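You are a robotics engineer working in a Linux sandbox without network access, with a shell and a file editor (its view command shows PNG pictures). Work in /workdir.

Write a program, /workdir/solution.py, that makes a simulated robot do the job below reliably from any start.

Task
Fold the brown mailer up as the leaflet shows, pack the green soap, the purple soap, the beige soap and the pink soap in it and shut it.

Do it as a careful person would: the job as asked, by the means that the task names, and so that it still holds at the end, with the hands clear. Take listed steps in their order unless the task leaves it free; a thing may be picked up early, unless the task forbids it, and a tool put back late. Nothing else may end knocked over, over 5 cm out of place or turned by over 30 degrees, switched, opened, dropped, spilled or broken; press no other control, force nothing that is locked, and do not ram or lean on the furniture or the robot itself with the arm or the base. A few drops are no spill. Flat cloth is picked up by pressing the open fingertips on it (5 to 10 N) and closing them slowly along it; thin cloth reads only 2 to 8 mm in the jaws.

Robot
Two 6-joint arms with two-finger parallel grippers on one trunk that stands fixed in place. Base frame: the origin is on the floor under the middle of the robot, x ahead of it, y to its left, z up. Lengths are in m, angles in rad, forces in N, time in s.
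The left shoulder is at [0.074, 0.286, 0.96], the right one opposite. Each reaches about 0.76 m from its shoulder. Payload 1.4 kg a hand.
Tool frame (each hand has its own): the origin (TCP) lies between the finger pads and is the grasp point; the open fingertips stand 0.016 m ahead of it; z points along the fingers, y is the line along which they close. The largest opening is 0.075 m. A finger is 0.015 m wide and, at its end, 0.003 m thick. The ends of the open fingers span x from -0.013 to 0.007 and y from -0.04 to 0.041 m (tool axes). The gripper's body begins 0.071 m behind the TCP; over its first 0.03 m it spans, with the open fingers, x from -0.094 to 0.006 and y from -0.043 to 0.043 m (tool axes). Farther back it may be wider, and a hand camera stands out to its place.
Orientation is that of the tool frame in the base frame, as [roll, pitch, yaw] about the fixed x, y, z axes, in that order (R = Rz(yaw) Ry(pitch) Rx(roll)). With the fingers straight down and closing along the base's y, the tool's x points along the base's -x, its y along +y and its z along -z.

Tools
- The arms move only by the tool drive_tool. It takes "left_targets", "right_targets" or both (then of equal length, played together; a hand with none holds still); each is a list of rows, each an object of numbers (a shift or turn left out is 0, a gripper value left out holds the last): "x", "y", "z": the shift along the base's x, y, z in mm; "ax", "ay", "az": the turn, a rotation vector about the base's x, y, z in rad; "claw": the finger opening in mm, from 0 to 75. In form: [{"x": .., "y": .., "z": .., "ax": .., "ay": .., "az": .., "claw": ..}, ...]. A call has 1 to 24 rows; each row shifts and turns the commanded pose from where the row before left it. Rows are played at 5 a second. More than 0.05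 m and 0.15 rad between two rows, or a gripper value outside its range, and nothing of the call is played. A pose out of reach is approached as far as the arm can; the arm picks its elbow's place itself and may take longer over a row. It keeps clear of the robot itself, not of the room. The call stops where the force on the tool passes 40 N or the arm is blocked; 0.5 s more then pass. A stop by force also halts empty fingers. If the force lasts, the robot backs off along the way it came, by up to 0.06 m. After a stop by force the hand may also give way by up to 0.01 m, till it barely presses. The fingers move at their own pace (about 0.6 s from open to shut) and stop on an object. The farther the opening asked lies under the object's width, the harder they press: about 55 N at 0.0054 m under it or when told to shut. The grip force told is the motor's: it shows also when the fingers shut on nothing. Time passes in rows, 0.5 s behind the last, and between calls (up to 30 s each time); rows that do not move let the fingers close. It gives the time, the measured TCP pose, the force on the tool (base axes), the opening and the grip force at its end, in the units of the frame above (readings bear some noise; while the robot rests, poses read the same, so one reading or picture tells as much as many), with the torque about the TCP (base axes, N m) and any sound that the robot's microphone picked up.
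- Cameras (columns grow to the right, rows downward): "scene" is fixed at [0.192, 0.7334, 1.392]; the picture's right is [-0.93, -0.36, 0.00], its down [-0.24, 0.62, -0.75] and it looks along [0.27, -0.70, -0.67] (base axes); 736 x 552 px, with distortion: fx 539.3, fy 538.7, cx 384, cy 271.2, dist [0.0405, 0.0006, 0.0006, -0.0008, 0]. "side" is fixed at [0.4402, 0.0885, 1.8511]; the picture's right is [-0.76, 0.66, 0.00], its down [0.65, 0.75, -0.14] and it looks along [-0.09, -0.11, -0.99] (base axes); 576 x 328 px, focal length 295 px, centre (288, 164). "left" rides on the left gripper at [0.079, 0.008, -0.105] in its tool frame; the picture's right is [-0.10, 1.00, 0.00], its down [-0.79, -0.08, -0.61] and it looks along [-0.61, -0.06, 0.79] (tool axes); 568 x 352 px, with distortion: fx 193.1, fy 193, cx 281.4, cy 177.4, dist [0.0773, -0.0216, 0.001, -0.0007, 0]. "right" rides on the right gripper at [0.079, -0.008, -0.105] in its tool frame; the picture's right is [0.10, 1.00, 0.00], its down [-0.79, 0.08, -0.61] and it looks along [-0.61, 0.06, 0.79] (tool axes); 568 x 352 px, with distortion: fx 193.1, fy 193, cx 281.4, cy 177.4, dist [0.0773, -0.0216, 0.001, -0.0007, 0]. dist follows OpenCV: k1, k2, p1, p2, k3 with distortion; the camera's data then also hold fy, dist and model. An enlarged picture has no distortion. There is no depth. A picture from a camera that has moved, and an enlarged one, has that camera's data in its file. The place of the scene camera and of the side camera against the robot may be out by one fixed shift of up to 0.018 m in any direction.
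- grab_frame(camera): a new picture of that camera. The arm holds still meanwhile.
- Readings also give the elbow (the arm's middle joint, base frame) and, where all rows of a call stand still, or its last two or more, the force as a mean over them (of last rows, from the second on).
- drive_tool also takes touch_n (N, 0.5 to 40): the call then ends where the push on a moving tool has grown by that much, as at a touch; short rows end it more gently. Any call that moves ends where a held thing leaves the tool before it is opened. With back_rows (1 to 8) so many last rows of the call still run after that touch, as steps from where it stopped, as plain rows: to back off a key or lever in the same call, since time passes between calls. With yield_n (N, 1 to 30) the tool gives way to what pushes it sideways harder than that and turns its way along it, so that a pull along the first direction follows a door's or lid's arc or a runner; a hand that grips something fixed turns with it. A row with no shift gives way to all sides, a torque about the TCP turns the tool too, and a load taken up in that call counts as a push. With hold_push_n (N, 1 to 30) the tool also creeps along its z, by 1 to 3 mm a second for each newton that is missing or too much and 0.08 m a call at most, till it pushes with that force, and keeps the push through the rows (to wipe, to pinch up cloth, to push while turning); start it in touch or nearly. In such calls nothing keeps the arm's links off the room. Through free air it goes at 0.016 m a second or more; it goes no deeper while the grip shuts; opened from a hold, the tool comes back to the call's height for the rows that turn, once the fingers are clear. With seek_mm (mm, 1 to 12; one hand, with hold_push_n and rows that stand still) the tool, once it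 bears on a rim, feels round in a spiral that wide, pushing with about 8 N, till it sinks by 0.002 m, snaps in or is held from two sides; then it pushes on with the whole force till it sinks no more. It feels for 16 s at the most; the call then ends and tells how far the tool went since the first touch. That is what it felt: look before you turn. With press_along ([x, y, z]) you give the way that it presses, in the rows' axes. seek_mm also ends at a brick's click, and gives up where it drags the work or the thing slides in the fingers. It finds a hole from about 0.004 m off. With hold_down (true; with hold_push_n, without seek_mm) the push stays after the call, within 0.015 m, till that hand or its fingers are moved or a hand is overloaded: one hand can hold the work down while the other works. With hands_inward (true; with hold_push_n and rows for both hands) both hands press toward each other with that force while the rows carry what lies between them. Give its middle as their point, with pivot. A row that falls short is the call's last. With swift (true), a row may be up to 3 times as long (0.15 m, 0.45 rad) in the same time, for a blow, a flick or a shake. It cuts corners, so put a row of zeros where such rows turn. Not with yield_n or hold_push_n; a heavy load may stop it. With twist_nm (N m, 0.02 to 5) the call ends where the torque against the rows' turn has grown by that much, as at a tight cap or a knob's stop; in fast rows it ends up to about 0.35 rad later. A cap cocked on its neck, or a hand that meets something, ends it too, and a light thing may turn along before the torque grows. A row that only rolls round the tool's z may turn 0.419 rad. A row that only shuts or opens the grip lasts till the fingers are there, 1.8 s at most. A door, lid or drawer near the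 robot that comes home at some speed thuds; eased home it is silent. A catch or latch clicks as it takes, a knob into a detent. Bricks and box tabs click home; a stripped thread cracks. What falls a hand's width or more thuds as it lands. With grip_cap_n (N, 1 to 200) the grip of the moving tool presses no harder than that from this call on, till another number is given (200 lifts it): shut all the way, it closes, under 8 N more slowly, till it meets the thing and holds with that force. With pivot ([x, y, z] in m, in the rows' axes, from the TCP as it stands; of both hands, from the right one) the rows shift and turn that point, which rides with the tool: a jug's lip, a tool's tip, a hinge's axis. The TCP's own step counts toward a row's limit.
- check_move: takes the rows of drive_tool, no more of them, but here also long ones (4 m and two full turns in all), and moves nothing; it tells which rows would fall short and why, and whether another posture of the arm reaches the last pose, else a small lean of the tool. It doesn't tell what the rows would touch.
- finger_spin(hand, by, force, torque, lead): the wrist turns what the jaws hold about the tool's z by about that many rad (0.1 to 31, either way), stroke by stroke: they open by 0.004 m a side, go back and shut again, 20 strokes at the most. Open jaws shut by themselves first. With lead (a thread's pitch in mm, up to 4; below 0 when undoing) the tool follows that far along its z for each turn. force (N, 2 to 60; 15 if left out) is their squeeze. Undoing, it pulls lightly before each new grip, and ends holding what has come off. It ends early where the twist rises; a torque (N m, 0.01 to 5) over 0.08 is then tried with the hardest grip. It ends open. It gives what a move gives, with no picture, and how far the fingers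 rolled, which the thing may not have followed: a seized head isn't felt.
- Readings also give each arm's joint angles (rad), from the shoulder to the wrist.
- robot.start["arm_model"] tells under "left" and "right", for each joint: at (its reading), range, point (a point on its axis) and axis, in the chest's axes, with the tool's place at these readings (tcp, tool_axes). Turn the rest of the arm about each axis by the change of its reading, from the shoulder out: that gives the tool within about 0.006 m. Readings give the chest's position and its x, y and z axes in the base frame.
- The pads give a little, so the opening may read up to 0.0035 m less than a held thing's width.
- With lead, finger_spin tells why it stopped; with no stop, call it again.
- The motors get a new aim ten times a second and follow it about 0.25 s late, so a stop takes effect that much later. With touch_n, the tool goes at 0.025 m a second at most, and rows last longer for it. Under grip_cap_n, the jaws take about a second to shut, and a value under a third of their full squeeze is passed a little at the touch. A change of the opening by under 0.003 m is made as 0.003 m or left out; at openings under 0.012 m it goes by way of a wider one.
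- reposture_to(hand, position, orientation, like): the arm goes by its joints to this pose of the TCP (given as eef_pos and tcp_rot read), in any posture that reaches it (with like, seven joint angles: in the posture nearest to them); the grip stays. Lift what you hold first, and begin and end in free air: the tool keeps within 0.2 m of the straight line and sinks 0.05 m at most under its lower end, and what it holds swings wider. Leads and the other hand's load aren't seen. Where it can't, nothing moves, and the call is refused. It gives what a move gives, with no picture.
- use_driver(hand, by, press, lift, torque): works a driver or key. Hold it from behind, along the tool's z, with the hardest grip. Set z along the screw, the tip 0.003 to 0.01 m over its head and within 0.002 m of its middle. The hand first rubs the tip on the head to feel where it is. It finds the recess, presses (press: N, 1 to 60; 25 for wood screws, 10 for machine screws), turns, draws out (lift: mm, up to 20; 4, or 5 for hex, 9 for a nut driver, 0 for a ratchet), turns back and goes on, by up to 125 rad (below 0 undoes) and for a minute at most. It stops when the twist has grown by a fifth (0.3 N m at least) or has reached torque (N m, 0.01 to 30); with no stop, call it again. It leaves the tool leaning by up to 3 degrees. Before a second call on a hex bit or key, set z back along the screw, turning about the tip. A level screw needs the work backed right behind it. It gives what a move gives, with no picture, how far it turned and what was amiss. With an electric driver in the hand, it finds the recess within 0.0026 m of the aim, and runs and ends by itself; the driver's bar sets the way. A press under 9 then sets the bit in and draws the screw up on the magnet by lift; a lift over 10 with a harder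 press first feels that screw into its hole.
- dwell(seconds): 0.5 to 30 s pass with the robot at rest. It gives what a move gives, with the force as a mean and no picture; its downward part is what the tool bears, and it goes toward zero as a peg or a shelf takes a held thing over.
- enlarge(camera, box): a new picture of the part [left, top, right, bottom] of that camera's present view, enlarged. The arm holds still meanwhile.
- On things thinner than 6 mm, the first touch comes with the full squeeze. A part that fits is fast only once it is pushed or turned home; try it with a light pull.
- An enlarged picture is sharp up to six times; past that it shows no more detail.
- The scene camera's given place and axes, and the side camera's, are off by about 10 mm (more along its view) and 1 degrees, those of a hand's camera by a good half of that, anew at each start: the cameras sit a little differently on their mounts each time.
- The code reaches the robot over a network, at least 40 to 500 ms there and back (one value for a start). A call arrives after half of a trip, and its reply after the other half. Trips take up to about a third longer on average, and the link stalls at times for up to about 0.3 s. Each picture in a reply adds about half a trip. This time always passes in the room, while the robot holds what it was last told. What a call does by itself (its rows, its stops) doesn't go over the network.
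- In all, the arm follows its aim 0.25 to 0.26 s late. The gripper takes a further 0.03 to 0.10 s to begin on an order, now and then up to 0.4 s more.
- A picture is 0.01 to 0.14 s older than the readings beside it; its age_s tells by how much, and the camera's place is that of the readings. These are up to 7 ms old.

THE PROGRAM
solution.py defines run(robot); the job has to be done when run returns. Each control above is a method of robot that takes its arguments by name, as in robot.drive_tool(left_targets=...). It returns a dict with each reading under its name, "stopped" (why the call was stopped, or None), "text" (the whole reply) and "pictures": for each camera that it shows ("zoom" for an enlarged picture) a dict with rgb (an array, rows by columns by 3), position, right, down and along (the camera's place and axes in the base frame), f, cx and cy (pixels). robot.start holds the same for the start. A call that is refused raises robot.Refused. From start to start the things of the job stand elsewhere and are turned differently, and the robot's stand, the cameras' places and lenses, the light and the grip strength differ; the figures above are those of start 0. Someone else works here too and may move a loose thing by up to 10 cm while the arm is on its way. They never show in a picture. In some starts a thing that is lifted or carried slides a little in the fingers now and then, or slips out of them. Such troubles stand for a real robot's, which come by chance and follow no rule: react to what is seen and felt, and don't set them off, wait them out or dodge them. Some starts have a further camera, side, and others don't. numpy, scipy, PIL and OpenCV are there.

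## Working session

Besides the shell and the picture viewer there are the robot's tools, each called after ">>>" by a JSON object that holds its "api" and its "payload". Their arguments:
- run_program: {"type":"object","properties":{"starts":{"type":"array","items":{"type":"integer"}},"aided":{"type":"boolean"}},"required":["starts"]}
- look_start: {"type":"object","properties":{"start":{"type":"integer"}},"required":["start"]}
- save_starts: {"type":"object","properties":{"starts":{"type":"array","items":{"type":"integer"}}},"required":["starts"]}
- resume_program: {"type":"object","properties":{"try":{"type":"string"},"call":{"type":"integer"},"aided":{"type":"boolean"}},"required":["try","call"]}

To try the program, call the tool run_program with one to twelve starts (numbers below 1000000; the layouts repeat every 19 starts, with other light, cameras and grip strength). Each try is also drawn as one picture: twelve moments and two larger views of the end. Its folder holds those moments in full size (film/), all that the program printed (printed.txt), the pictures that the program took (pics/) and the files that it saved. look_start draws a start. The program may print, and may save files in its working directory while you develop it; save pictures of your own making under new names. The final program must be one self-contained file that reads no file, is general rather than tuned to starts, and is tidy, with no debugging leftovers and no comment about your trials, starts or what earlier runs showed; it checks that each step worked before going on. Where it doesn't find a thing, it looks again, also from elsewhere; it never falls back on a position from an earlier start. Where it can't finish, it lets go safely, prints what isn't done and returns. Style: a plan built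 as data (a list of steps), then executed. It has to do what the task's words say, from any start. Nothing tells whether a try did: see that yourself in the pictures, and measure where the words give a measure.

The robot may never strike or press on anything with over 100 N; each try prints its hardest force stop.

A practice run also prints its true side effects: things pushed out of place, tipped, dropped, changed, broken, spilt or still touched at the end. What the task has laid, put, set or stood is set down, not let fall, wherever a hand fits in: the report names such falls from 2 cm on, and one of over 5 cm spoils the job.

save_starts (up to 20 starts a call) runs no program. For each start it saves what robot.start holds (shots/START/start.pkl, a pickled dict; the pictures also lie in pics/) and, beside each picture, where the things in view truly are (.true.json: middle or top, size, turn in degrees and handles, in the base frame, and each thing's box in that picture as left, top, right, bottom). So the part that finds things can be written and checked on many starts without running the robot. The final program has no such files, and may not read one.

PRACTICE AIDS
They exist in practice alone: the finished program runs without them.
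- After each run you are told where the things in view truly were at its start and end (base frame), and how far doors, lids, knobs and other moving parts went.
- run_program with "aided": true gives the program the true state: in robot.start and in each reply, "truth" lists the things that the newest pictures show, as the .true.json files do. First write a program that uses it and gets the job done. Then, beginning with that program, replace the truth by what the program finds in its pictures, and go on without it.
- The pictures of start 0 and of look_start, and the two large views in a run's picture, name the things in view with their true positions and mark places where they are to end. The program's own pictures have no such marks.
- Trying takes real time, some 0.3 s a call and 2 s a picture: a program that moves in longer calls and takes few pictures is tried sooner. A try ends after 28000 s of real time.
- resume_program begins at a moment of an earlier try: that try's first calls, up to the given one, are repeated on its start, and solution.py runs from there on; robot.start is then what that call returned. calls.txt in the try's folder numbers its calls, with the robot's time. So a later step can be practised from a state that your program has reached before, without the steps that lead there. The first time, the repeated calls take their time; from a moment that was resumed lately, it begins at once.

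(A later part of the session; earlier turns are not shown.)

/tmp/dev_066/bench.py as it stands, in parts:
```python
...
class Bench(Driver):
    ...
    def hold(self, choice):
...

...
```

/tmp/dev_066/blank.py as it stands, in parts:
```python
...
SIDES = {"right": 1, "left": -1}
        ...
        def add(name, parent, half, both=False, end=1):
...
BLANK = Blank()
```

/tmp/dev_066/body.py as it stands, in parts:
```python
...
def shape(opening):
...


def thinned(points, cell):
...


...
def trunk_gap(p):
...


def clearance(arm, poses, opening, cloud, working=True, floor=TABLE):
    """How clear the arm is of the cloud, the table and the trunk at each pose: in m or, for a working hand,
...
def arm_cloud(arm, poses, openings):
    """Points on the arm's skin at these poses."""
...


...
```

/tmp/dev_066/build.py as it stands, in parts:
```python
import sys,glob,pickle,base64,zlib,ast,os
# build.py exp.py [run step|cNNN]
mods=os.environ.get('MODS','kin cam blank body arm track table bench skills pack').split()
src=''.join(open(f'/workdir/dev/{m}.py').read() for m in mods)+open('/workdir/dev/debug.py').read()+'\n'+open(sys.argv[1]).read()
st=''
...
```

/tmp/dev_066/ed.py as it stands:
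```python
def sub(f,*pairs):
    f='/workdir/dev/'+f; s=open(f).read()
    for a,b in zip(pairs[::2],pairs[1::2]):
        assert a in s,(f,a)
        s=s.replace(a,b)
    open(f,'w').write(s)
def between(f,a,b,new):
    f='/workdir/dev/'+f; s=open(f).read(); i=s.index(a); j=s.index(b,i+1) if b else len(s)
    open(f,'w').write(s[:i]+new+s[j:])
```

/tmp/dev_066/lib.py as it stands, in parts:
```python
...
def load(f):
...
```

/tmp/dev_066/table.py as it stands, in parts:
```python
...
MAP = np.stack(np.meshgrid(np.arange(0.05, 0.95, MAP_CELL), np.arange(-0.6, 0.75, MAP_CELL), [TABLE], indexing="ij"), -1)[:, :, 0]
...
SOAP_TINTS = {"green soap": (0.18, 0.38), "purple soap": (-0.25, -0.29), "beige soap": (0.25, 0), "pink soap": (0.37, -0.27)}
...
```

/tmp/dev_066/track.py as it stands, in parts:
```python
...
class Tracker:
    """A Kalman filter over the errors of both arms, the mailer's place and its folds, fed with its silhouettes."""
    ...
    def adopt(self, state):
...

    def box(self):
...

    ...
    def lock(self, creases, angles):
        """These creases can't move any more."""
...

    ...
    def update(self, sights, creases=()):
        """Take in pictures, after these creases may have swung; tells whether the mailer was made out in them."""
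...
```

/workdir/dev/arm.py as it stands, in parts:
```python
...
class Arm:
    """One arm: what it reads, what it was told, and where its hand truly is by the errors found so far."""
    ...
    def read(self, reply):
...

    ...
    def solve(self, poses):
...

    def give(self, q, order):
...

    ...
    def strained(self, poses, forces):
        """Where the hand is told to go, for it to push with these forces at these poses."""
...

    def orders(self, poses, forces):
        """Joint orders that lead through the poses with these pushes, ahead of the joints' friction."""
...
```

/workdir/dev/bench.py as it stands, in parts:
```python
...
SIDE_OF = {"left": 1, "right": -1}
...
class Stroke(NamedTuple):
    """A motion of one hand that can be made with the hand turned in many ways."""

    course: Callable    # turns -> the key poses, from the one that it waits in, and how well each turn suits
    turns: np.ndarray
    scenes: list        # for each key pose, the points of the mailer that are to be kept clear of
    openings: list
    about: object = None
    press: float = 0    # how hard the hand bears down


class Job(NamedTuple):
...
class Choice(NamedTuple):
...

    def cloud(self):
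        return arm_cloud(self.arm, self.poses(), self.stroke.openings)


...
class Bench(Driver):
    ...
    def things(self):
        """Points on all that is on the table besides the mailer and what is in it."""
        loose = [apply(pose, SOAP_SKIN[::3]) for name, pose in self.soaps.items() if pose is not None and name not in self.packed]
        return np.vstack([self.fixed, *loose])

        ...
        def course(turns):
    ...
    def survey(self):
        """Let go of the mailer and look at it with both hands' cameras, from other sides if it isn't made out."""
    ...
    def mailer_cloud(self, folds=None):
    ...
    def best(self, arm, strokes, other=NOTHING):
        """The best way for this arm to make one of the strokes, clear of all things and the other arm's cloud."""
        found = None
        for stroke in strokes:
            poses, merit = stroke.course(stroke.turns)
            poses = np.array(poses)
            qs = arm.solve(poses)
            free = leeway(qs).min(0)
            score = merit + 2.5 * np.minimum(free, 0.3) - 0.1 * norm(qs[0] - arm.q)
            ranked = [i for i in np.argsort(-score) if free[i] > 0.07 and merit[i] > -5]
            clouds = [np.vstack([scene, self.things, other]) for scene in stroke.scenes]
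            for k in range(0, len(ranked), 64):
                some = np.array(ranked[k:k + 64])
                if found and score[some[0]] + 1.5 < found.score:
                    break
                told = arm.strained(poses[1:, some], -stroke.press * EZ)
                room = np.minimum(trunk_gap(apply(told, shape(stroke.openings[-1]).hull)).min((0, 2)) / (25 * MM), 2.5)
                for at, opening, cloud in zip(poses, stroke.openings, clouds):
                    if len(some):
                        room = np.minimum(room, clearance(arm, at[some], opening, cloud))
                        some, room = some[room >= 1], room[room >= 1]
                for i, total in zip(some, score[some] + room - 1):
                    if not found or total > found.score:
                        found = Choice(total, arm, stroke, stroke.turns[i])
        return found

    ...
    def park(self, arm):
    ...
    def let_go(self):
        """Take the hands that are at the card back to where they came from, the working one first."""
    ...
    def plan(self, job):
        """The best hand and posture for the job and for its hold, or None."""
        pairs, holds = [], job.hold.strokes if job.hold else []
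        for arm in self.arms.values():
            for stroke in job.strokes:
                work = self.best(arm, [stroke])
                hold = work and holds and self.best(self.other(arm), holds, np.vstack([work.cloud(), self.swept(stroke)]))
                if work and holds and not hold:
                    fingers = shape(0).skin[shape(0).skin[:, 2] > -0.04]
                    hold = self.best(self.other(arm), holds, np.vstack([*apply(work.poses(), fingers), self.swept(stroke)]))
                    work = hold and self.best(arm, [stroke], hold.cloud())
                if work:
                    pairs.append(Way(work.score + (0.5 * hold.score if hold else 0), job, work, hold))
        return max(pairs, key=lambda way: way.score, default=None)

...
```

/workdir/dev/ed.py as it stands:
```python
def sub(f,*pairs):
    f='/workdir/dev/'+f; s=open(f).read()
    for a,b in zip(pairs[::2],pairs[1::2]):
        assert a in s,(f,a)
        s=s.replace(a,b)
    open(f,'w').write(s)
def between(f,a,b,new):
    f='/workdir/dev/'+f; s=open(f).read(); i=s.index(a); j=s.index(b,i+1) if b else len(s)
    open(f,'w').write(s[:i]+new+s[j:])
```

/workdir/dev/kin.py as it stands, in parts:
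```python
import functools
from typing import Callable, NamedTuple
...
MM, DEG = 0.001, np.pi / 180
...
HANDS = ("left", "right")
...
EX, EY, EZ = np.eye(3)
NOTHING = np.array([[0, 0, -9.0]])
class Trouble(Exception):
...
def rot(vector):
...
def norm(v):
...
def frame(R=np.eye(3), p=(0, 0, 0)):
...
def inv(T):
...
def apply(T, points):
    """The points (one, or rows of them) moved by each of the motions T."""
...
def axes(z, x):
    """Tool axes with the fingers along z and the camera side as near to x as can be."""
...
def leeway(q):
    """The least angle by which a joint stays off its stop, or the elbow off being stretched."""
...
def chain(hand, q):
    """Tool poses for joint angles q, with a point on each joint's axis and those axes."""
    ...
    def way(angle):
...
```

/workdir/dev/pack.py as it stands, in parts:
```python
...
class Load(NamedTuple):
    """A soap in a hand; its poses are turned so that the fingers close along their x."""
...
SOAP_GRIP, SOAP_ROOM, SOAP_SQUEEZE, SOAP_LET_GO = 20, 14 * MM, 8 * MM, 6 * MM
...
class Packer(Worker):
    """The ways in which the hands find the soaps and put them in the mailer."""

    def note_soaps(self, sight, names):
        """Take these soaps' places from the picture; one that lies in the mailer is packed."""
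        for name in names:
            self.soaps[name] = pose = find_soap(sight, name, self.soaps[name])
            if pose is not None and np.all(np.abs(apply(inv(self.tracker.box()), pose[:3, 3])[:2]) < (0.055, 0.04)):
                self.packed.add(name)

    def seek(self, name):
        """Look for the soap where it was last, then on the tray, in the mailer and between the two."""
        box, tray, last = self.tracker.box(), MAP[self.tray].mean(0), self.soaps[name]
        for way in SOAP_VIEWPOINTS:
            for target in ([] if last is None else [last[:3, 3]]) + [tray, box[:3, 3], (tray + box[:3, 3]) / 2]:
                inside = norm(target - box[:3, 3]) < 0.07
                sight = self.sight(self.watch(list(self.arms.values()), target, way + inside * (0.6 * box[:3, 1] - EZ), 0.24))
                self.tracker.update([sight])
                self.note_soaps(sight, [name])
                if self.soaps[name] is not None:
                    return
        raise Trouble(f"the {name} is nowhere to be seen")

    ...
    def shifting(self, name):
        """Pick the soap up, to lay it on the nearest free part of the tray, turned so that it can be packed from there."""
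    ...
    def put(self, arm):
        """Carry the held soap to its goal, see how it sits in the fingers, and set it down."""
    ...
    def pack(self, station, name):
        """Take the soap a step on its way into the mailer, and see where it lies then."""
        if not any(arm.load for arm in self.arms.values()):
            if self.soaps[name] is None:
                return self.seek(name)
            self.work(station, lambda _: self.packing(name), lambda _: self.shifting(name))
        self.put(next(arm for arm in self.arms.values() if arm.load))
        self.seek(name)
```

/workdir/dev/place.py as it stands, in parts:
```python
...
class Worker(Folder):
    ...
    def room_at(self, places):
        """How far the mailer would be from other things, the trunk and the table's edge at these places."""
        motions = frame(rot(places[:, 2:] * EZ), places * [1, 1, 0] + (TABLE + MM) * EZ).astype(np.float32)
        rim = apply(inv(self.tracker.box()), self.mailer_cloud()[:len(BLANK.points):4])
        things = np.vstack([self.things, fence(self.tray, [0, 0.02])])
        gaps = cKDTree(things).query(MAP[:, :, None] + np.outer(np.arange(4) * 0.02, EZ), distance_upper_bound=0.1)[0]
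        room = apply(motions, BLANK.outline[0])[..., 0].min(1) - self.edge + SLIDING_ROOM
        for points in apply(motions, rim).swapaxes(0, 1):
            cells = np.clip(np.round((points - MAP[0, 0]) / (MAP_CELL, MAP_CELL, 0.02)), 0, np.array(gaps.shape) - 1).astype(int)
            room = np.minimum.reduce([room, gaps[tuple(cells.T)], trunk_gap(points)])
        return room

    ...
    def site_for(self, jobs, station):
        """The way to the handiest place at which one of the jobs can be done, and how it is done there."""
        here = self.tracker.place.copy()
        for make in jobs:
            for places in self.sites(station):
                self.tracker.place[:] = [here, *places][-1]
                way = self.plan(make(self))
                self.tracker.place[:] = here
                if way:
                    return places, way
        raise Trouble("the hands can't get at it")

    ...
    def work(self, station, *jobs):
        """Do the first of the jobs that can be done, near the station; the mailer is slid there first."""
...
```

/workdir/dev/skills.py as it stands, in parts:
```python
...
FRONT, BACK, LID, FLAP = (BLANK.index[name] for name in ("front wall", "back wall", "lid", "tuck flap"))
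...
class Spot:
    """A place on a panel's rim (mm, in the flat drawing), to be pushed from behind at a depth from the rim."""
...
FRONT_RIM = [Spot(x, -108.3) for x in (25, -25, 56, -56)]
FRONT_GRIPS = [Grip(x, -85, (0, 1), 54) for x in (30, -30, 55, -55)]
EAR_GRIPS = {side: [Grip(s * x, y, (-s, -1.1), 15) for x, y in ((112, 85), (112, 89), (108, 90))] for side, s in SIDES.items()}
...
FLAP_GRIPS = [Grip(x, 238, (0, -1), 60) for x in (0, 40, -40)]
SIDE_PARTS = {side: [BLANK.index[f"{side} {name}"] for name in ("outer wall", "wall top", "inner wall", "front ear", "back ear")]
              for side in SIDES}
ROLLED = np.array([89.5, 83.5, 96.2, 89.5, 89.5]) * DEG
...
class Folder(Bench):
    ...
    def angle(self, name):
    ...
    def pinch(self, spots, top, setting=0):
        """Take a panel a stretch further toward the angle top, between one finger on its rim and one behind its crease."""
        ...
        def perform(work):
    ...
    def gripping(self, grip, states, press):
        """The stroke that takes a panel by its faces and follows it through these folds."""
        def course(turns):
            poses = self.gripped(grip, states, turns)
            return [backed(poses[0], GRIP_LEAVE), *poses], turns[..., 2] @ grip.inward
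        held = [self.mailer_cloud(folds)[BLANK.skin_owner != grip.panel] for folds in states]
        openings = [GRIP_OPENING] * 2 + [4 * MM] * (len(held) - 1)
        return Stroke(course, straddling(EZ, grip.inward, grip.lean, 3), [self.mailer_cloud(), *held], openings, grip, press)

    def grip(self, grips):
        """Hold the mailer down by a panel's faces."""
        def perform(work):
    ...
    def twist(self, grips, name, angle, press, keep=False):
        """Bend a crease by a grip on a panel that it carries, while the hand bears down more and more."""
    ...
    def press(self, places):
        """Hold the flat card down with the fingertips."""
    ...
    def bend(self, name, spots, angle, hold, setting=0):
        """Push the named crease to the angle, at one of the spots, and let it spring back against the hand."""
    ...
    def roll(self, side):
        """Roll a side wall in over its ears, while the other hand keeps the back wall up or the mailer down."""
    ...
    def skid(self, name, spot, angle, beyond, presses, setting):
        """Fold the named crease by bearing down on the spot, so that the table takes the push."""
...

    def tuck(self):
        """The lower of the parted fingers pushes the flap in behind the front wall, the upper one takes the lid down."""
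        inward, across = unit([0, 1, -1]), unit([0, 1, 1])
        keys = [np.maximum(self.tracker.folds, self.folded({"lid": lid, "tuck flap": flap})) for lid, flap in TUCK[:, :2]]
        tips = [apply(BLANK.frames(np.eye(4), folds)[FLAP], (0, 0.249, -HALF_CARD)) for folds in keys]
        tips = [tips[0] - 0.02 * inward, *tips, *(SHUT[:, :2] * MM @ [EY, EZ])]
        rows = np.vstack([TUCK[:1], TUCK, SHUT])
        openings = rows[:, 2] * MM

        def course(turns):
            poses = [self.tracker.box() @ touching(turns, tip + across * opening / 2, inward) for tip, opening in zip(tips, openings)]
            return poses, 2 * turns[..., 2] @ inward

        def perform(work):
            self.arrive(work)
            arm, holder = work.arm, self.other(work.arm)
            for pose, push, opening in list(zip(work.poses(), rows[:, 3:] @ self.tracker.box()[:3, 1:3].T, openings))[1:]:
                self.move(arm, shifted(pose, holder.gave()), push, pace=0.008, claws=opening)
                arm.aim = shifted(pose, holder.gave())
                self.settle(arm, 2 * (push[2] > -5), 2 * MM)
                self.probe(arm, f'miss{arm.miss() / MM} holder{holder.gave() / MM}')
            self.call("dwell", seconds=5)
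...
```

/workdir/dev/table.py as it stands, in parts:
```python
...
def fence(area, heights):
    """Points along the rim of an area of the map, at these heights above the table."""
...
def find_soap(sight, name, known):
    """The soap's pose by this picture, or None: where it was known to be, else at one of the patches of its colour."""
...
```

```bash
cd /workdir && cat > dev/plan.py <<'E'


# ---------------------------------------------------------------- the plan

SQUARE, ASKEW = np.array([0.41, 0.05, -90 * DEG]), np.array([0.42, 0.08, -35 * DEG])
PACKING = np.array([0.42, 0.08, -45 * DEG])


class Step(NamedTuple):
    what: str
    done: Callable      # these two take the packer
    act: Callable
    tries: int = 5


def folding(name, least, station, job, tries=5):
    """The step that works a crease till it rests at the angle least."""
    return Step(f"folding the {name}", lambda packer: packer.angle(name) >= least,
                lambda packer: packer.fold(station, lambda: job(packer, name)), tries)


def rolling(side):
    return Step(f"rolling the {side} wall in", lambda packer: packer.rolled(side),
                lambda packer: packer.fold(SQUARE, lambda: packer.roll(side)))


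def packing(name):
    return Step(f"packing the {name}", lambda packer: name in packer.packed, lambda packer: packer.pack(PACKING, name), 8)


PLAN = [
    Step("finding the mailer", lambda packer: packer.tray is not None, Packer.explore, 2),
    folding("front wall", 80, None, Packer.front_wall, 9),
    folding("right back ear", 66, SQUARE, Packer.back_ear, 8),
    folding("left back ear", 66, SQUARE, Packer.back_ear, 8),
    folding("back wall", 25, SQUARE, Packer.back_wall),
    folding("right front ear", 62, SQUARE, Packer.front_ear),
    folding("left front ear", 62, SQUARE, Packer.front_ear),
    folding("right outer wall", 35, SQUARE, Packer.outer_wall),
    rolling("right"),
    folding("left outer wall", 35, SQUARE, Packer.outer_wall),
    rolling("left"),
    *map(packing, SOAP_TINTS),
    folding("right wing", 78, SQUARE, Packer.wing),
    folding("left wing", 78, SQUARE, Packer.wing),
    folding("tuck flap", 12, None, Packer.kink),
    folding("tuck flap", 52, ASKEW, Packer.flap),
    folding("lid", 38, ASKEW, Packer.lid),
    folding("lid", 85, ASKEW, Packer.tuck),
]


def carry_out(packer, step):
    """Try the step till it is seen to be done; after trouble, let go and look afresh."""
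    shaken = False
    for _ in range(step.tries):
        try:
            if shaken:
                packer.recover()
            shaken = False
            if step.done(packer):
                return True
            step.act(packer)
        except (Trouble, packer.robot.Refused) as trouble:
            print(f"{step.what}: {trouble}")
            shaken = True
    return not shaken and step.done(packer)


def run(robot):
    packer = Packer(robot)
    undone = list(PLAN)
    while undone and carry_out(packer, undone[0]):
        del undone[0]
    packer.retire()
    print("Not done: " + ", ".join(dict.fromkeys(step.what for step in undone)) if undone else "The mailer is packed and shut.")
E
python3 - <<'E'
import sys; sys.path.insert(0,'/workdir/dev')
from ed import *
sub('skills.py','    def tuck(self):','    def tuck(self, _):')
open('/workdir/dev/skills.py','a').write('''
    def front_wall(self, _):
        return self.pinch(FRONT_RIM, 148, 12)

    def back_ear(self, name):
        """The flat ear is pinched up till a finger fits under it."""
        s = SIDES[name.split()[0]]
        if self.angle(name) < 14:
            return self.pinch([Spot(s * 136, 77)], 145)
        return self.bend(name, [Spot(s * 136, 77)], 150, self.press([(0, 80), (-s * 40, 80), (0, 40), (-s * 40, 40)]), 2)

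    def back_wall(self, name):
        return self.twist(EAR_GRIPS["left"] + EAR_GRIPS["right"], name, 92, 12)

    def front_ear(self, name):
        return self.bend(name, [Spot(SIDES[name.split()[0]] * 124, -98)], 135, self.grip(FRONT_GRIPS))

    def outer_wall(self, name):
        return self.bend(name, [Spot(SIDES[name.split()[0]] * 195.3, y) for y in (-45, -10)], 88, self.grip(FRONT_GRIPS))

    def wing(self, name):
        return self.bend(name, [Spot(SIDES[name.split()[0]] * 120.7, y, 14) for y in (172, 180)], 145, self.grip(FLAP_GRIPS), 3)

    def kink(self, name):
        return self.twist(FLAP_GRIPS, name, 50, 8)

    def flap(self, name):
        return self.skid(name, Spot(0, 264.6), 105, 16 * MM, (3, 5, 4, 3), 5)

    def lid(self, name):
        return self.skid(name, Spot(0, 217.6), 80, 30 * MM, (10, 5, 2, 2, 2), 15)

    def rolled(self, side):
        """Whether the side wall was heard to lock and is seen to stand; from then on it is taken as rigid."""
        outer, top, inner = self.tracker.folds[SIDE_PARTS[side][:3]] / DEG
        if self.clicks[side] >= 2 and outer > 80 and top + inner > 165:
            self.tracker.lock(SIDE_PARTS[side] + [FRONT, BACK], np.r_[ROLLED, 89.5 * DEG, 90 * DEG])
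        return self.tracker.locked[SIDE_PARTS[side][0]]
''')
sub('place.py','''                way = self.plan(make(self))''','''                way = self.plan(make())''')
open('/workdir/dev/place.py','a').write('''
    def fold(self, station, job):
        self.work(station, job)
        self.survey()
''')
sub('pack.py','lambda _: self.packing(name), lambda _: self.shifting(name)','lambda: self.packing(name), lambda: self.shifting(name)')
between('pack.py','    def note_soaps(','    def seek(','''    def note_soaps(self, sight, name):
        """Take this soap's place from the picture, and those of the others on the tray that aren't known yet."""
        self.soaps[name] = pose = find_soap(sight, name, self.soaps[name])
        if pose is not None and np.all(np.abs(apply(inv(self.tracker.box()), pose[:3, 3])[:2]) < (0.055, 0.04)):
            self.packed.add(name)
        for other in (other for other, known in self.soaps.items() if known is None and other != name):
            pose = find_soap(sight, other, None)
            if pose is not None and norm(MAP[self.tray] - pose[:3, 3]).min() < 0.03:
                self.soaps[other] = pose

''')
sub('pack.py','self.note_soaps(sight, [name])','self.note_soaps(sight, name)')
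open('/workdir/dev/pack.py','a').write('''
    def recover(self):
        if self.tray is not None:
            self.survey()

    def retire(self):
        """Set down what is still held, and take the hands away."""
        for arm in self.arms.values():
            with contextlib.suppress(Trouble, self.robot.Refused):
                self.let_go()
                if arm.load:
                    arm.load = arm.load._replace(goal=arm.load.origin)
                    self.put(arm)
                self.park(arm)
''')
sub('kin.py','import functools','import contextlib\nimport functools')
sub('bench.py','''        return np.vstack([self.fixed, *loose])''','''        if self.tray is not None and all(pose is None for pose in self.soaps.values()):
            loose = [thinned(MAP[self.tray], 10 * MM) + 0.025 * EZ]
        return np.vstack([self.fixed, *loose])''')
sub('place.py','''        things = np.vstack([self.things, fence(self.tray, [0, 0.02])])
        gaps = cKDTree(things)''','''        gaps = cKDTree(self.things)''')
sub('build.py','skills pack','skills place pack plan')
E
cat > dev/fake.py <<'E'
# offline dry run: perfect arms, folds follow the first guess
import sys,os,time; sys.path.insert(0,'/workdir/dev'); os.environ.setdefault('MODS','kin cam blank body arm track table bench skills place pack plan')
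from lib import *
import copy,json,traceback
np.set_printoptions(precision=1)
def truth(s):
    t={}
    for f in glob.glob(f'/workdir/shots/{s}/**/*.true.json',recursive=True): t.update({x['name']:x for x in json.load(open(f))['things']})
    return t
class R:
    class Refused(Exception): pass
class Fake(Packer):
    quiet=False; robot=R; log=''
    def play(self,arm,orders,claws,**o):
        arm.order=orders[-1]; arm.claw=float(np.clip(np.ravel(claws)[-1],0,0.075)); arm.opening=max(arm.claw,0.0017)+0.007*(o.get('grip_cap_n')==SOAP_GRIP or bool(arm.load))
        q=arm.solve(arm.aim); arm.q=q-arm.give(q,arm.order); arm.reading=chain(arm.hand,arm.q)[0]
        self.rows=getattr(self,'rows',0)+len(orders)+5; self.heard=['click']*2
    def call(self,*a,**k): return {}
    def probe(self,*a): pass
    def look(self,arm): return self.sight(arm)
    def sight(self,arm):
        class S: hidden=np.zeros(1)
        return S
    def note_soaps(self,sight,name):
        if self.soaps[name] is None:
            for n in SOAP_TINTS: self.soaps[n]=frame(rot(EZ*self.true[n]['yaw']*DEG),self.true[n]['centre'])
        if np.all(np.abs(apply(inv(self.tracker.box()),self.soaps[name][:3,3])[:2])<(0.055,0.04)): self.packed.add(name)
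    def do(self,way):
        c=way.work; self.log+=f" {way.job.perform.__qualname__.split('.')[1][:5]}:{c.arm.hand[0]}{c.score:.1f}"
        super().do(way)
        if 'carry' in way.job.perform.__qualname__: self.log+=f"{np.round(self.tracker.place*[100,100,1/DEG]).astype(int)}"
        if 'pinch' in way.job.perform.__qualname__:
            for i in np.nonzero(self.tracker.folds>60*DEG)[0]: self.tracker.folds[i]=max(self.tracker.folds[i],82*DEG) if i==FRONT else self.tracker.folds[i]
fit_soap=lambda sight,name,pose,spread:(pose,1)
def fake(run,step,start=None):
    s=pickle.load(open(sorted(glob.glob(f'/workdir/runs/{run}'+('*' if start is None else f'_start{start}')))[0]+f'/state{step:02d}.pkl','rb'))
    b=Fake.__new__(Fake); b.heard=[]; b.arms={h:Arm.__new__(Arm) for h in HANDS}; b.tracker=Tracker.__new__(Tracker); b.tracker.arms=b.arms
    for h,a in b.arms.items():
        a.load=a.way_out=a.anchor=None; a.__dict__.update({k:v for k,v in s['arms'][h].items() if k!='holds'})
        if a.load: a.load=Load(*a.load)
    b.tracker.locked=np.arange(17)==0; b.tracker.update=lambda *a: True; b.tracker.__dict__.update(s['tracker']); b.tracker.adopt(b.tracker.state)
    b.fixed,b.tray,b.soaps,b.packed,b.clicks,b.edge=NOTHING,None,dict.fromkeys(SOAP_TINTS),set(),dict.fromkeys(SIDES,0),0.2; b.__dict__.update(s['bench'])
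    b.true=truth((start if start is not None else 11)%19); return b
def layout(s):
    b=fake('055',6); t=b.true=truth(s); m=t['brown mailer']; b.tracker.locked[1:]=False; b.tracker.folds[:]=0; b.tracker.place[:]=*m['centre'][:2],m['yaw']*DEG
    so=[t[n] for n in SOAP_TINTS]; mid=np.mean([s['centre'] for s in so],0); yaw=np.angle(np.mean([np.exp(1j*s['yaw']*DEG) for s in so]))
    b.tray=(np.abs((MAP-mid)@rot(EZ*yaw))[...,:2]<(0.088,0.083)).all(-1); c=b.mailer_cloud(); b.edge=c[:,0].min()
    leaf=(np.abs(MAP[...,:2]-(max(b.edge+0.42,c[:,0].max()+0.02)+0.08,m['centre'][1]-0.12))<(0.08,0.26)).all(-1)
    b.fixed=np.vstack([fence(leaf,np.arange(0,0.3,0.015)),fence(b.tray,[0.008])])
    for h,a in b.arms.items(): a.aim=frame(axes(-EZ,-EX),(0.4,0.2*SIDE_OF[h],1.0)); b.play(a,[a.solve(a.aim)],0.07)
    return b
def dry(b,first=1,last=99):
    import io,contextlib
    for k,step in list(enumerate(PLAN))[first:last]:
        b.log=''; t0=time.time(); o=io.StringIO()
        with contextlib.redirect_stdout(o): ok=carry_out(b,step._replace(tries=min(step.tries,5)))
        tr=set(l.split(': ')[-1] for l in o.getvalue().splitlines() if 'slid' not in l)
        print(f'{k}'+b.log+(f' ({time.time()-t0:.0f}s)' if time.time()-t0>8 else '')+(f' !{tr}' if tr else ''),end=' | ',flush=True)
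        if not ok: print('FAILED',step.what,b.tracker.place*[100,100,1/DEG]); return False
    print('ok'); return True
def why(b,strokes,other=None):
    for st in strokes:
        poses,merit=st.course(st.turns); poses=np.array(poses); ok=np.nonzero(merit>-5)[0]
        if len(ok)>600: ok=ok[np.argsort(-merit[ok])[:600]]
        poses=poses[:,ok]; o=f'{getattr(st.about,"point",getattr(st.about,"tips",np.zeros(3)))[:2]/MM} n{len(ok)}'
        for arm in b.arms.values():
            free=leeway(arm.solve(poses)).min(0)>0.07
            tr=trunk_gap(apply(arm.strained(poses[1:],-st.press*EZ),shape(st.openings[-1]).hull)).min((0,2))>0.025
            cl=np.array([clearance(arm,at,op,np.vstack([sc,b.things]+([] if other is None else [other]))) for at,op,sc in zip(poses,st.openings,st.scenes)])
            m=free&tr
            o+=f' | {arm.hand[0]} reach{free.sum()} +trunk{m.sum()} clear{(cl.min(0)>=1).sum()} best{cl.min(0).max():.1f} both{(m&(cl.min(0)>=1)).sum()}'+(f' {cl[:,m][:,cl[:,m].min(0).argmax()]}' if m.any() else '')
        print(o)
E
cat > dev/dry.py <<'E'
exec(open('/workdir/dev/fake.py').read())
for s in map(int,sys.argv[1:]):
    print(f'L{s}: ',end=''); dry(layout(s))
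E
time python3 dev/dry.py 11
```

```text
L11: 1 pinch:l1.9 pinch:r0.5 pinch:r0.6 | 2 carry:l2.9[ 37   7 -89] pinch:l1.8 bend:r3.8 | 3 pinch:l2.0 bend:l3.8 | 4 carry:l2.9[  41    5 -139] twist:r2.0 | 5 carry:r3.0[ 41   5 -89] bend:r3.9 | 6 bend:l4.1 | 7 carry:r3.0[ 37   5 -69] bend:r1.8 | 8 (72s) !{"the hands can't get at it"} | FAILED rolling the right wall in [ 37.3   5.4 -69. ]
real	1m44.265s
user	1m40.509s
sys	0m2.058s
```

```bash
cd /workdir && cat > /tmp/a.py <<'E'
exec(open('/workdir/dev/fake.py').read())
b=layout(11); dry(b,1,4); print(b.tracker.folds/DEG,b.edge)
b.tracker.place[:]=0.41,0.05,-90*DEG; b.fixed=NOTHING
why(b,b.back_wall('back wall').strokes)
b.tracker.folds[BACK]=40*DEG
for n,a in (('right front ear',70),('left front ear',70),('right outer wall',44)): b.tracker.folds[BLANK.index[n]]=a*DEG
j=b.roll('right'); why(b,j.strokes); why(b,j.hold.strokes)
E
python3 /tmp/a.py; grep -n "def twist" -A26 /tmp/dev_066/skills.py;  grep -n "def roll(" -A12 /tmp/dev_066/skills.py
```

```text
1 pinch:l1.9 pinch:r0.5 pinch:r0.6 | 2 carry:l2.9[ 37   7 -89] pinch:l1.8 bend:r3.8 | 3 pinch:l2.0 bend:l3.8 | ok
[ 0.  82.   0.   0.   0.  79.8  0.   0.   0.   0.   0.  79.8  0.   0.   0.   0.   0. ] 0.2378334217173771
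[-112.   85.] n22 | l reach0 +trunk0 clear1 best1.6 both0 | r reach0 +trunk0 clear1 best1.6 both0
[-112.   89.] n22 | l reach0 +trunk0 clear2 best1.6 both0 | r reach0 +trunk0 clear2 best1.6 both0
[-108.   90.] n22 | l reach0 +trunk0 clear2 best1.4 both0 | r reach0 +trunk0 clear2 best1.4 both0
[112.  85.] n22 | l reach0 +trunk0 clear1 best1.6 both0 | r reach0 +trunk0 clear1 best1.6 both0
[112.  89.] n22 | l reach0 +trunk0 clear2 best1.6 both0 | r reach0 +trunk0 clear2 best1.6 both0
[108.  90.] n22 | l reach0 +trunk0 clear2 best1.4 both0 | r reach0 +trunk0 clear2 best1.4 both0
[0. 0.] n38 | l reach4 +trunk4 clear5 best2.8 both3 [3.4 4.8 5.  3.3 3.2 3.3 3.3 3.2 3.1 3.2 3.2 3.2 2.8] | r reach12 +trunk12 clear3 best2.2 both3 [3.4 4.8 5.  3.3 3.2 3.3 3.3 3.2 3.1 3.  2.7 2.4 2.2]
[0. 0.] n38 | l reach3 +trunk3 clear4 best2.5 both3 [2.5 5.  5.  3.7 3.7 3.7 3.7 3.6 3.7 3.6 3.7 3.  2.7] | r reach11 +trunk11 clear3 best2.5 both3 [2.5 5.  5.  3.7 3.7 3.7 3.7 3.6 3.7 3.6 3.7 3.  2.7]
[0. 0.] n38 | l reach2 +trunk2 clear2 best2.1 both2 [2.1 5.  5.  3.1 3.  3.1 3.  3.  3.  3.  3.  3.  3. ] | r reach11 +trunk11 clear2 best2.1 both2 [2.1 5.  5.  3.1 3.  3.1 3.  3.  3.  3.  3.  3.  3. ]
[-112.   85.] n22 | l reach6 +trunk6 clear1 best1.6 both1 [5.  1.6 1.6 1.6] | r reach0 +trunk0 clear1 best1.6 both0
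[-112.   89.] n22 | l reach6 +trunk6 clear3 best1.7 both3 [5.  1.7 1.7 1.7] | r reach0 +trunk0 clear3 best1.7 both0
[-108.   90.] n22 | l reach5 +trunk5 clear2 best1.4 both2 [5.  2.  2.  1.4] | r reach0 +trunk0 clear2 best1.4 both0
180:    def twist(self, grips, stages, holds=(), keep=False, setting=0):
181-        """Bend creases through the stages by a grip on a panel that they carry."""
182-        keys, presses, rest = self.through(stages, 45 * DEG)
183-        work = self.prepare([self.gripping(grip, lambda: keys, max(presses), None if keep else rest) for grip in grips], holds)
184-        arm, grip = work.arm, work.stroke.about
185-        self.grasp(work)
186-        states, presses, _ = self.through(stages, 8 * DEG)
187-        moved = np.nonzero(BLANK.carries[:, grip.panel])[0][1:]
188-        for part in np.split(np.arange(len(states)), 1 + np.nonzero(norm(np.diff(states, 2, 0)) > 1e-6)[0] + 1):
189-            self.move(arm, self.gripped(grip, np.array(states)[part], work.turn), np.outer(np.array(presses)[part], -EZ))
190-            self.probe(arm, 'twisted')
191-        if keep:
192-            self.hold(work)
193-            return self.expect(states[-1], moved, 5 * MM)
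194-        if setting:
195-            self.call("dwell", seconds=setting)
196-        self.move(arm, self.gripped(grip, np.linspace(states[-1], rest, 8), work.turn), np.linspace(presses[-1], 2, 8)[:, None] * -EZ)
197-        self.withdraw(arm)
198-        self.expect(rest, moved)
199-
200-    def holds(self, grips):
201-        return [self.gripping(grip, lambda: [self.tracker.folds], HOLDING_PUSH) for grip in grips]
202-
203-    def front_holds(self):
204-        return self.holds(FRONT_GRIPS)
205-
206-    def pressing(self, x, y, opening=0.07):
334:    def roll(self, side, holds):
335-        work = self.prepare([self.rolling(side, y, self.tracker.folds) for y in (-20, -5, 10)], holds)
336-        arm, poses, openings = work.arm, work.poses(), work.stroke.openings
337-        outward = self.tracker.box()[:3, 0] * SIDES[side]
338-        pushes = np.vstack([[[0, 0], [0, 0], [-1, 0], [-1.5, 0]], ROLL[:, 3:]]) @ [outward, EZ]
339-        for a, b in ((1, 5), (5, 8), (8, 11), (11, 12)):
340-            self.move(arm, poses[a:b], pushes[a:b], pace=0.008, claws=openings[a:b], grip_cap_n=CARD_GRIP)
341-            self.probe(arm, 'roll')
342-        self.heard.clear()
343-        for lean in (5, 7, 9):
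344-            self.move(arm, poses[-1], claws=3 * MM)
345-            self.set_claw(arm, 3 * MM)
346-            self.probe(arm, 'squeezed')
```

```bash
cd /workdir && cut -c1-190 runs/043*/printed.txt | head -40; grep -n "^EAR_GRIPS" -A2 runs/043*/solution.py runs/052*/solution.py runs/055*/solution.py | cut -c1-240; cut -c1-170 runs/055*/printed.txt | head -30
```

```text
== 7 c289 t0 real0 cpu1 go 0.41 0.05 -90
  c289 arrive l s3.1 z[  1   1 -10] x[-10   0  -1]
  c291 look l 0.89/139 d1.0 tip[ 52.  -66.   70.7] F[0.3 0.3 4.2] fw=82~1(84) bw=33~0(33) rbe=77~1(77) rfe=-9~1(-11) lbe=76~8(77) lfe=0~8(-11) M(385, 154, 741, -106, 0) est[ 389.   156.2 -10
  c301 look l 0.72/134 d1.5 tip[ 50.4 -64.9  69.2] F[ 0.5 -2.2  7.1] fw=82~1(82) bw=33~0(28) M(405, 49, 741, -90, 0) est[407.8  50.2 -89. ]
== 8 c301 t465 real23 cpu1 back
  c301 arrive l s1.9 z[  2  -1 -10] x[ -1 -10   1]
  c303 look l 0.65/237 d3.3 tip[-100.4   65.6   80.5] F[ 0.5 -0.9  0.1]
  c309 probe twisted tip[-92.   23.7  24.2] z[ 1.9  7.9 -5.8] w1.4 F[ -0.8   0.1 -12. ] bw=33~0(87) lbe=76~8(80) M(396, 54, 741, -94, 0) est[409.5  50.5 -89.9]
  c313 look l 0.85/214 d5.6 tip[-96.6  38.5  79.7] F[-1.4 -1.2  8.1] bw=39~1(39) lbe=76~11(77) M(407, 49, 741, -92, 0) est[411.7  51.5 -91.9]
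== 9 c313 t486 real49 cpu2 fear right
  c313 arrive l s3.1 z[  3   1 -10] x[-10   0  -3]
  c315 look l 0.82/208 d1.1 tip[-66.4 -64.3  69.6] F[ 1.1 -0.1  2.6]
  c321 arrive r s4.1 z[ -2   0 -10] x[ 4 -9 -1]
 "solution.py", line 903, in look
    return self.tracker.update(arm, self.shoot(arm), guesses)
                                    ~~~~~~~~~~^^^^^
  File "solution.py", line 1331, in shoot
    pickle.dump(dict(pic={k: x for k, x in r['pictures'][arm.hand].items() if k != 'rgb'}, rgb=cv2.imencode('.png', r['pictures'][arm.hand]['rgb'])[1], hand=arm.hand, state=snapshot(self), t
    ~~~~~~~~~~~^^^^^^^^^^^^^^^^^^^^^^^^^^^^^^^^^^^^^^^^^^^^^^^^^^^^^^^^^^^^^^^^^^^^^^^^^^^^^^^^^^^^^^^^^^^^^^^^^^^^^^^^^^^^^^^^^^^^^^^^^^^^^^^^^^^^^^^^^^^^^^^^^^^^^^^^^^^^^^^^^^^^^^^^^^^^^^^
_pickle.PicklingError: Can't pickle <class '<run_path>.Grip'>: import of module '<run_path>' failed

== end c323 t503 real71
runs/043_start11/solution.py:1082:EAR_GRIPS = {side: [Grip(s * 112, 85, (-s, -0.85), 15)] for side, s in SIDES.items()}
runs/043_start11/solution.py-1083-FRONT_RIM = [Spot(x, -108.3) for x in (25, -25, 56, -56)]
runs/043_start11/solution.py-1084-
--
runs/052_start11/solution.py:1083:EAR_GRIPS = {side: [Grip(s * x, y, (-s, -1.1), 15) for x, y in ((112, 85), (112, 89), (108, 90))] for side, s in SIDES.items()}
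runs/052_start11/solution.py-1084-ALL_GRIPS = FRONT_GRIPS + sum(EAR_GRIPS.values(), [])
runs/052_start11/solution.py-1085-SIDE_PARTS = ("outer wall", "wall top", "inner wall", "front ear", "back ear")
--
runs/055_start11/solution.py:1184:EAR_GRIPS = {side: [Grip(s * x, y, (-s, -1.1), 15) for x, y in ((112, 85), (112, 89), (108, 90))] for side, s in SIDES.items()}
runs/055_start11/solution.py-1185-FLAP_GRIPS = [Grip(x, 238, (0, -1), 60) for x in (0, 40, -40)]
runs/055_start11/solution.py-1186-ALL_GRIPS = FRONT_GRIPS + FLAP_GRIPS + sum(EAR_GRIPS.values(), [])
== 5 c547 t0 real0 cpu2 lockwalls
  c552 survey 0.97 d7.1 fw=90 bw=90 tf=-3(0) rbe=90(90) rfe=90(90) row=90(90) rwtT=84(83) riw=96(96) lbe=90 lfe=90 low=90 lwtT=84(84) liw=96 M(401, 56, 741, -91, 0) est[4
== 6 c552 t840 real14 cpu3 wing right 150
  c552 arrive l s2.9 z[ 6  0 -8] x[8 0 6]
  c554 look l 0.97 d1.4
  c560 arrive r s3.9 z[-7  7 -3] x[-1 -5 -9]
  c562 look r 0.35 d0.5 tf=-3(3) M(395, 56, 745, -91, 4) est[406.   58.7 -91.3]
  c568 probe 25 miss[ 0.9 -2.9  0.1] holder[ 2.7 -0.1 -0. ] tip[113.7  53.8 117.4] z[-6.6  6.8 -3.2] w0.0 g44 F[-9.4  4.  -3.8] lid=0(3) rwg=0(28) M(396, 56, 748, -91, 7)
  c572 probe 50 miss[-1.7  0.4 -1.2] holder[ 3.9  0.1 -0. ] tip[100.   38.1 116.4] z[-6.7  6.7 -3.2] w0.0 g44 F[-1.9  0.7 -1.1] lid=0(-2) tf=-3(5) rwg=0(57) M(395, 56, 74
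  c576 probe 75 miss[-1.8  1.1 -2. ] holder[ 4.2  0.1 -0. ] tip[ 87.4  30.1 115.9] z[-6.7  6.7 -3.1] w0.0 g44 F[ 4.4 -3.5  2.9] rwg=0(82) M(395, 56, 746, -91, 5) est[406.
  c580 probe 100 miss[-1.2  6.   4.2] holder[ 5.8  0.1 -0. ] tip[ 67.9  28.5 121.4] z[-6.8  6.7 -2.9] w0.0 g44 F[ 3.1 -1.7  1.3] lid=0(2) rwg=0(112) M(396, 56, 749, -91, 
  c584 probe 125 miss[2.5 5.5 9.6] holder[ 7.   0.2 -0. ] tip[ 56.2  38.  126.4] z[-6.8  6.8 -2.8] w0.0 g44 F[-1.2  2.8 -3.2] rwg=0(134) M(396, 56, 750, -91, 9) est[406. 
  c588 probe 150 miss[6.5 1.5 6.1] holder[10.3  0.2 -0. ] tip[ 50.6  53.4 122.4] z[-6.7  6.8 -3. ] w0.0 g44 F[ 4.2 -4.   1.6] lid=0(5) tf=-3(8) rwg=0(156) M(395, 55, 753,
  c598 survey 0.98 d11.3 lid=-1(-0) tf=0(-0) rwg=90(90) M(392, 58, 741, -92, 0) est[396.7  59.3 -92.2]
== 7 c598 t904 real148 cpu5 wing left 150
  c598 arrive r s2.8 z[-6  0 -8] x[ 8  0 -6]
  c600 look r 0.71 d1.1
  c605 arrive l s4.0 z[ 6  6 -5] x[ 8 -5  3]
  c607 look l 0.83 d3.0
  c614 probe 25 miss[-1.3  0.9 -1.7] holder[-0.9  0.1 -0. ] tip[-114.1   52.1  113.9] z[ 6.1  6.1 -5.1] w0.0 g44 F[5.2 1.8 0.5] lwg=0(26) M(391, 58, 741, -92, 0) est[394.
  c618 probe 50 miss[-1.5 -0.3 -1.6] holder[-1.5  0.1 -0. ] tip[-102.1   35.8  114.1] z[ 6.1  6.1 -5. ] w0.0 g44 F[2.1 1.4 0.8] lwg=0(54)
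  c622 probe 75 miss[ 0.3 -2.9  1.2] holder[-1.7  0.1 -0. ] tip[-89.8  29.  116.8] z[ 6.1  6.2 -5. ] w0.0 g44 F[0.8 1.1 0.1] lwg=0(78)
  c626 probe 100 miss[-0.7 -0.4 -0.7] holder[-1.9  0.  -0. ] tip[-77.9  24.4 115.3] z[ 6.1  6.1 -5. ] w0.0 g44 F[-1.4 -1.6  1. ] lwg=0(99)
  c630 probe 125 miss[-3.3 -4.7  0.7] holder[-1.9 -0.1 -0. ] tip[-58.9  25.3 116.7] z[ 6.2  6.  -5. ] w0.0 g44 F[-3.4 -3.6  2.2] lwg=0(126)
  c634 probe 150 miss[ 9.4 -0.6  7.6] holder[ 3.  -0.6 -0. ] tip[-52.6  51.9 123.2] z[ 6.1  6.3 -4.8] w0.0 g44 F[ 1.   0.2 -1.2] lid=-1(3) tf=0(2) lwg=0(164) M(391, 58, 7
  c645 survey 0.97 d5.1 lid=-0(-0) tf=2(-0) lwg=95(94) M(394, 60, 741, -92, 0) est[399.   61.2 -91.7]
== 8 c645 t970 real274 cpu7 flap
  c645 arrive r s1.4 z[-5  0 -9] x[ 9  0 -5]
  c647 look r 0.97 d0.6
  c653 probe twisted tip[ 38.9 -55.8 119.4] z[-4.6  8.4 -2.9] w1.7 g57 F[ 1.6 -1.6 -2.3] lid=-0(54) tf=2(16) M(392, 64, 741, -92, 0) est[399.3  62.4 -92.1]
```

```bash
cd /workdir && python3 - <<'E'
import sys; sys.path.insert(0,'/workdir/dev')
from ed import *
sub('bench.py','''    press: float = 0    # how hard the hand bears down
''','''    press: float = 0    # how hard the hand bears down
    alone: int = 0      # how many key poses are passed before the other hand comes
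''','''    def cloud(self):
        return arm_cloud(self.arm, self.poses(), self.stroke.openings)''','''    def cloud(self, first=0):
        return arm_cloud(self.arm, self.poses()[first:], self.stroke.openings[first:])''',
'''[np.vstack([scene, self.things, other]) for scene in stroke.scenes]''','''[np.vstack([scene, self.things, NOTHING if k < stroke.alone else other]) for k, scene in enumerate(stroke.scenes)]''',
'''self.best(arm, [stroke], hold.cloud())''','''self.best(arm, [stroke], hold.cloud(hold.stroke.alone))''')
sub('skills.py','''grip.lean, 3), [self.mailer_cloud(), *held], openings, grip, press)''','''grip.lean, 3), [self.mailer_cloud(), *held], openings, grip, press,
                      len(states) if len(states) > 1 else 0)''',
'(-s, -1.1), 15)','(-s, -0.8), 33)','name, 92, 12)','name, 70, 10)')
E
cat > /tmp/a.py <<'E'
exec(open('/workdir/dev/fake.py').read())
b=layout(11); dry(b,1,4); 
b.tracker.place[:]=0.41,0.05,-90*DEG; b.fixed=NOTHING
why(b,b.back_wall('back wall').strokes)
b.tracker.folds[BACK]=30*DEG
for n,a in (('right front ear',70),('left front ear',70),('right outer wall',44)): b.tracker.folds[BLANK.index[n]]=a*DEG
j=b.roll('right'); why(b,j.hold.strokes); print(b.plan(j) is not None)
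E
python3 /tmp/a.py
```

```text
1 pinch:l1.9 pinch:r0.5 pinch:r0.6 | 2 carry:l2.9[ 37   7 -89] pinch:l1.8 bend:r3.8 | 3 pinch:l2.0 bend:l3.8 | ok
[-112.   85.] n46 | l reach1 +trunk1 clear13 best4.0 both0 [ 5.   5.   5.  -1.1] | r reach0 +trunk0 clear13 best4.0 both0
[-112.   89.] n46 | l reach0 +trunk0 clear14 best4.1 both0 | r reach0 +trunk0 clear14 best4.1 both0
[-108.   90.] n46 | l reach0 +trunk0 clear14 best3.8 both0 | r reach0 +trunk0 clear14 best3.8 both0
[112.  85.] n46 | l reach0 +trunk0 clear13 best4.0 both0 | r reach0 +trunk0 clear13 best4.0 both0
[112.  89.] n46 | l reach0 +trunk0 clear14 best4.1 both0 | r reach0 +trunk0 clear14 best4.1 both0
[108.  90.] n46 | l reach0 +trunk0 clear14 best3.8 both0 | r reach0 +trunk0 clear14 best3.8 both0
[-112.   85.] n46 | l reach5 +trunk5 clear1 best1.6 both0 [5.  2.2 2.2 0.8] | r reach0 +trunk0 clear1 best1.6 both0
[-112.   89.] n46 | l reach5 +trunk5 clear3 best1.7 both1 [5.  2.4 2.4 1.3] | r reach0 +trunk0 clear3 best1.7 both0
[-108.   90.] n46 | l reach5 +trunk5 clear2 best1.4 both1 [5.  2.  2.  1.4] | r reach0 +trunk0 clear2 best1.4 both0
True
```

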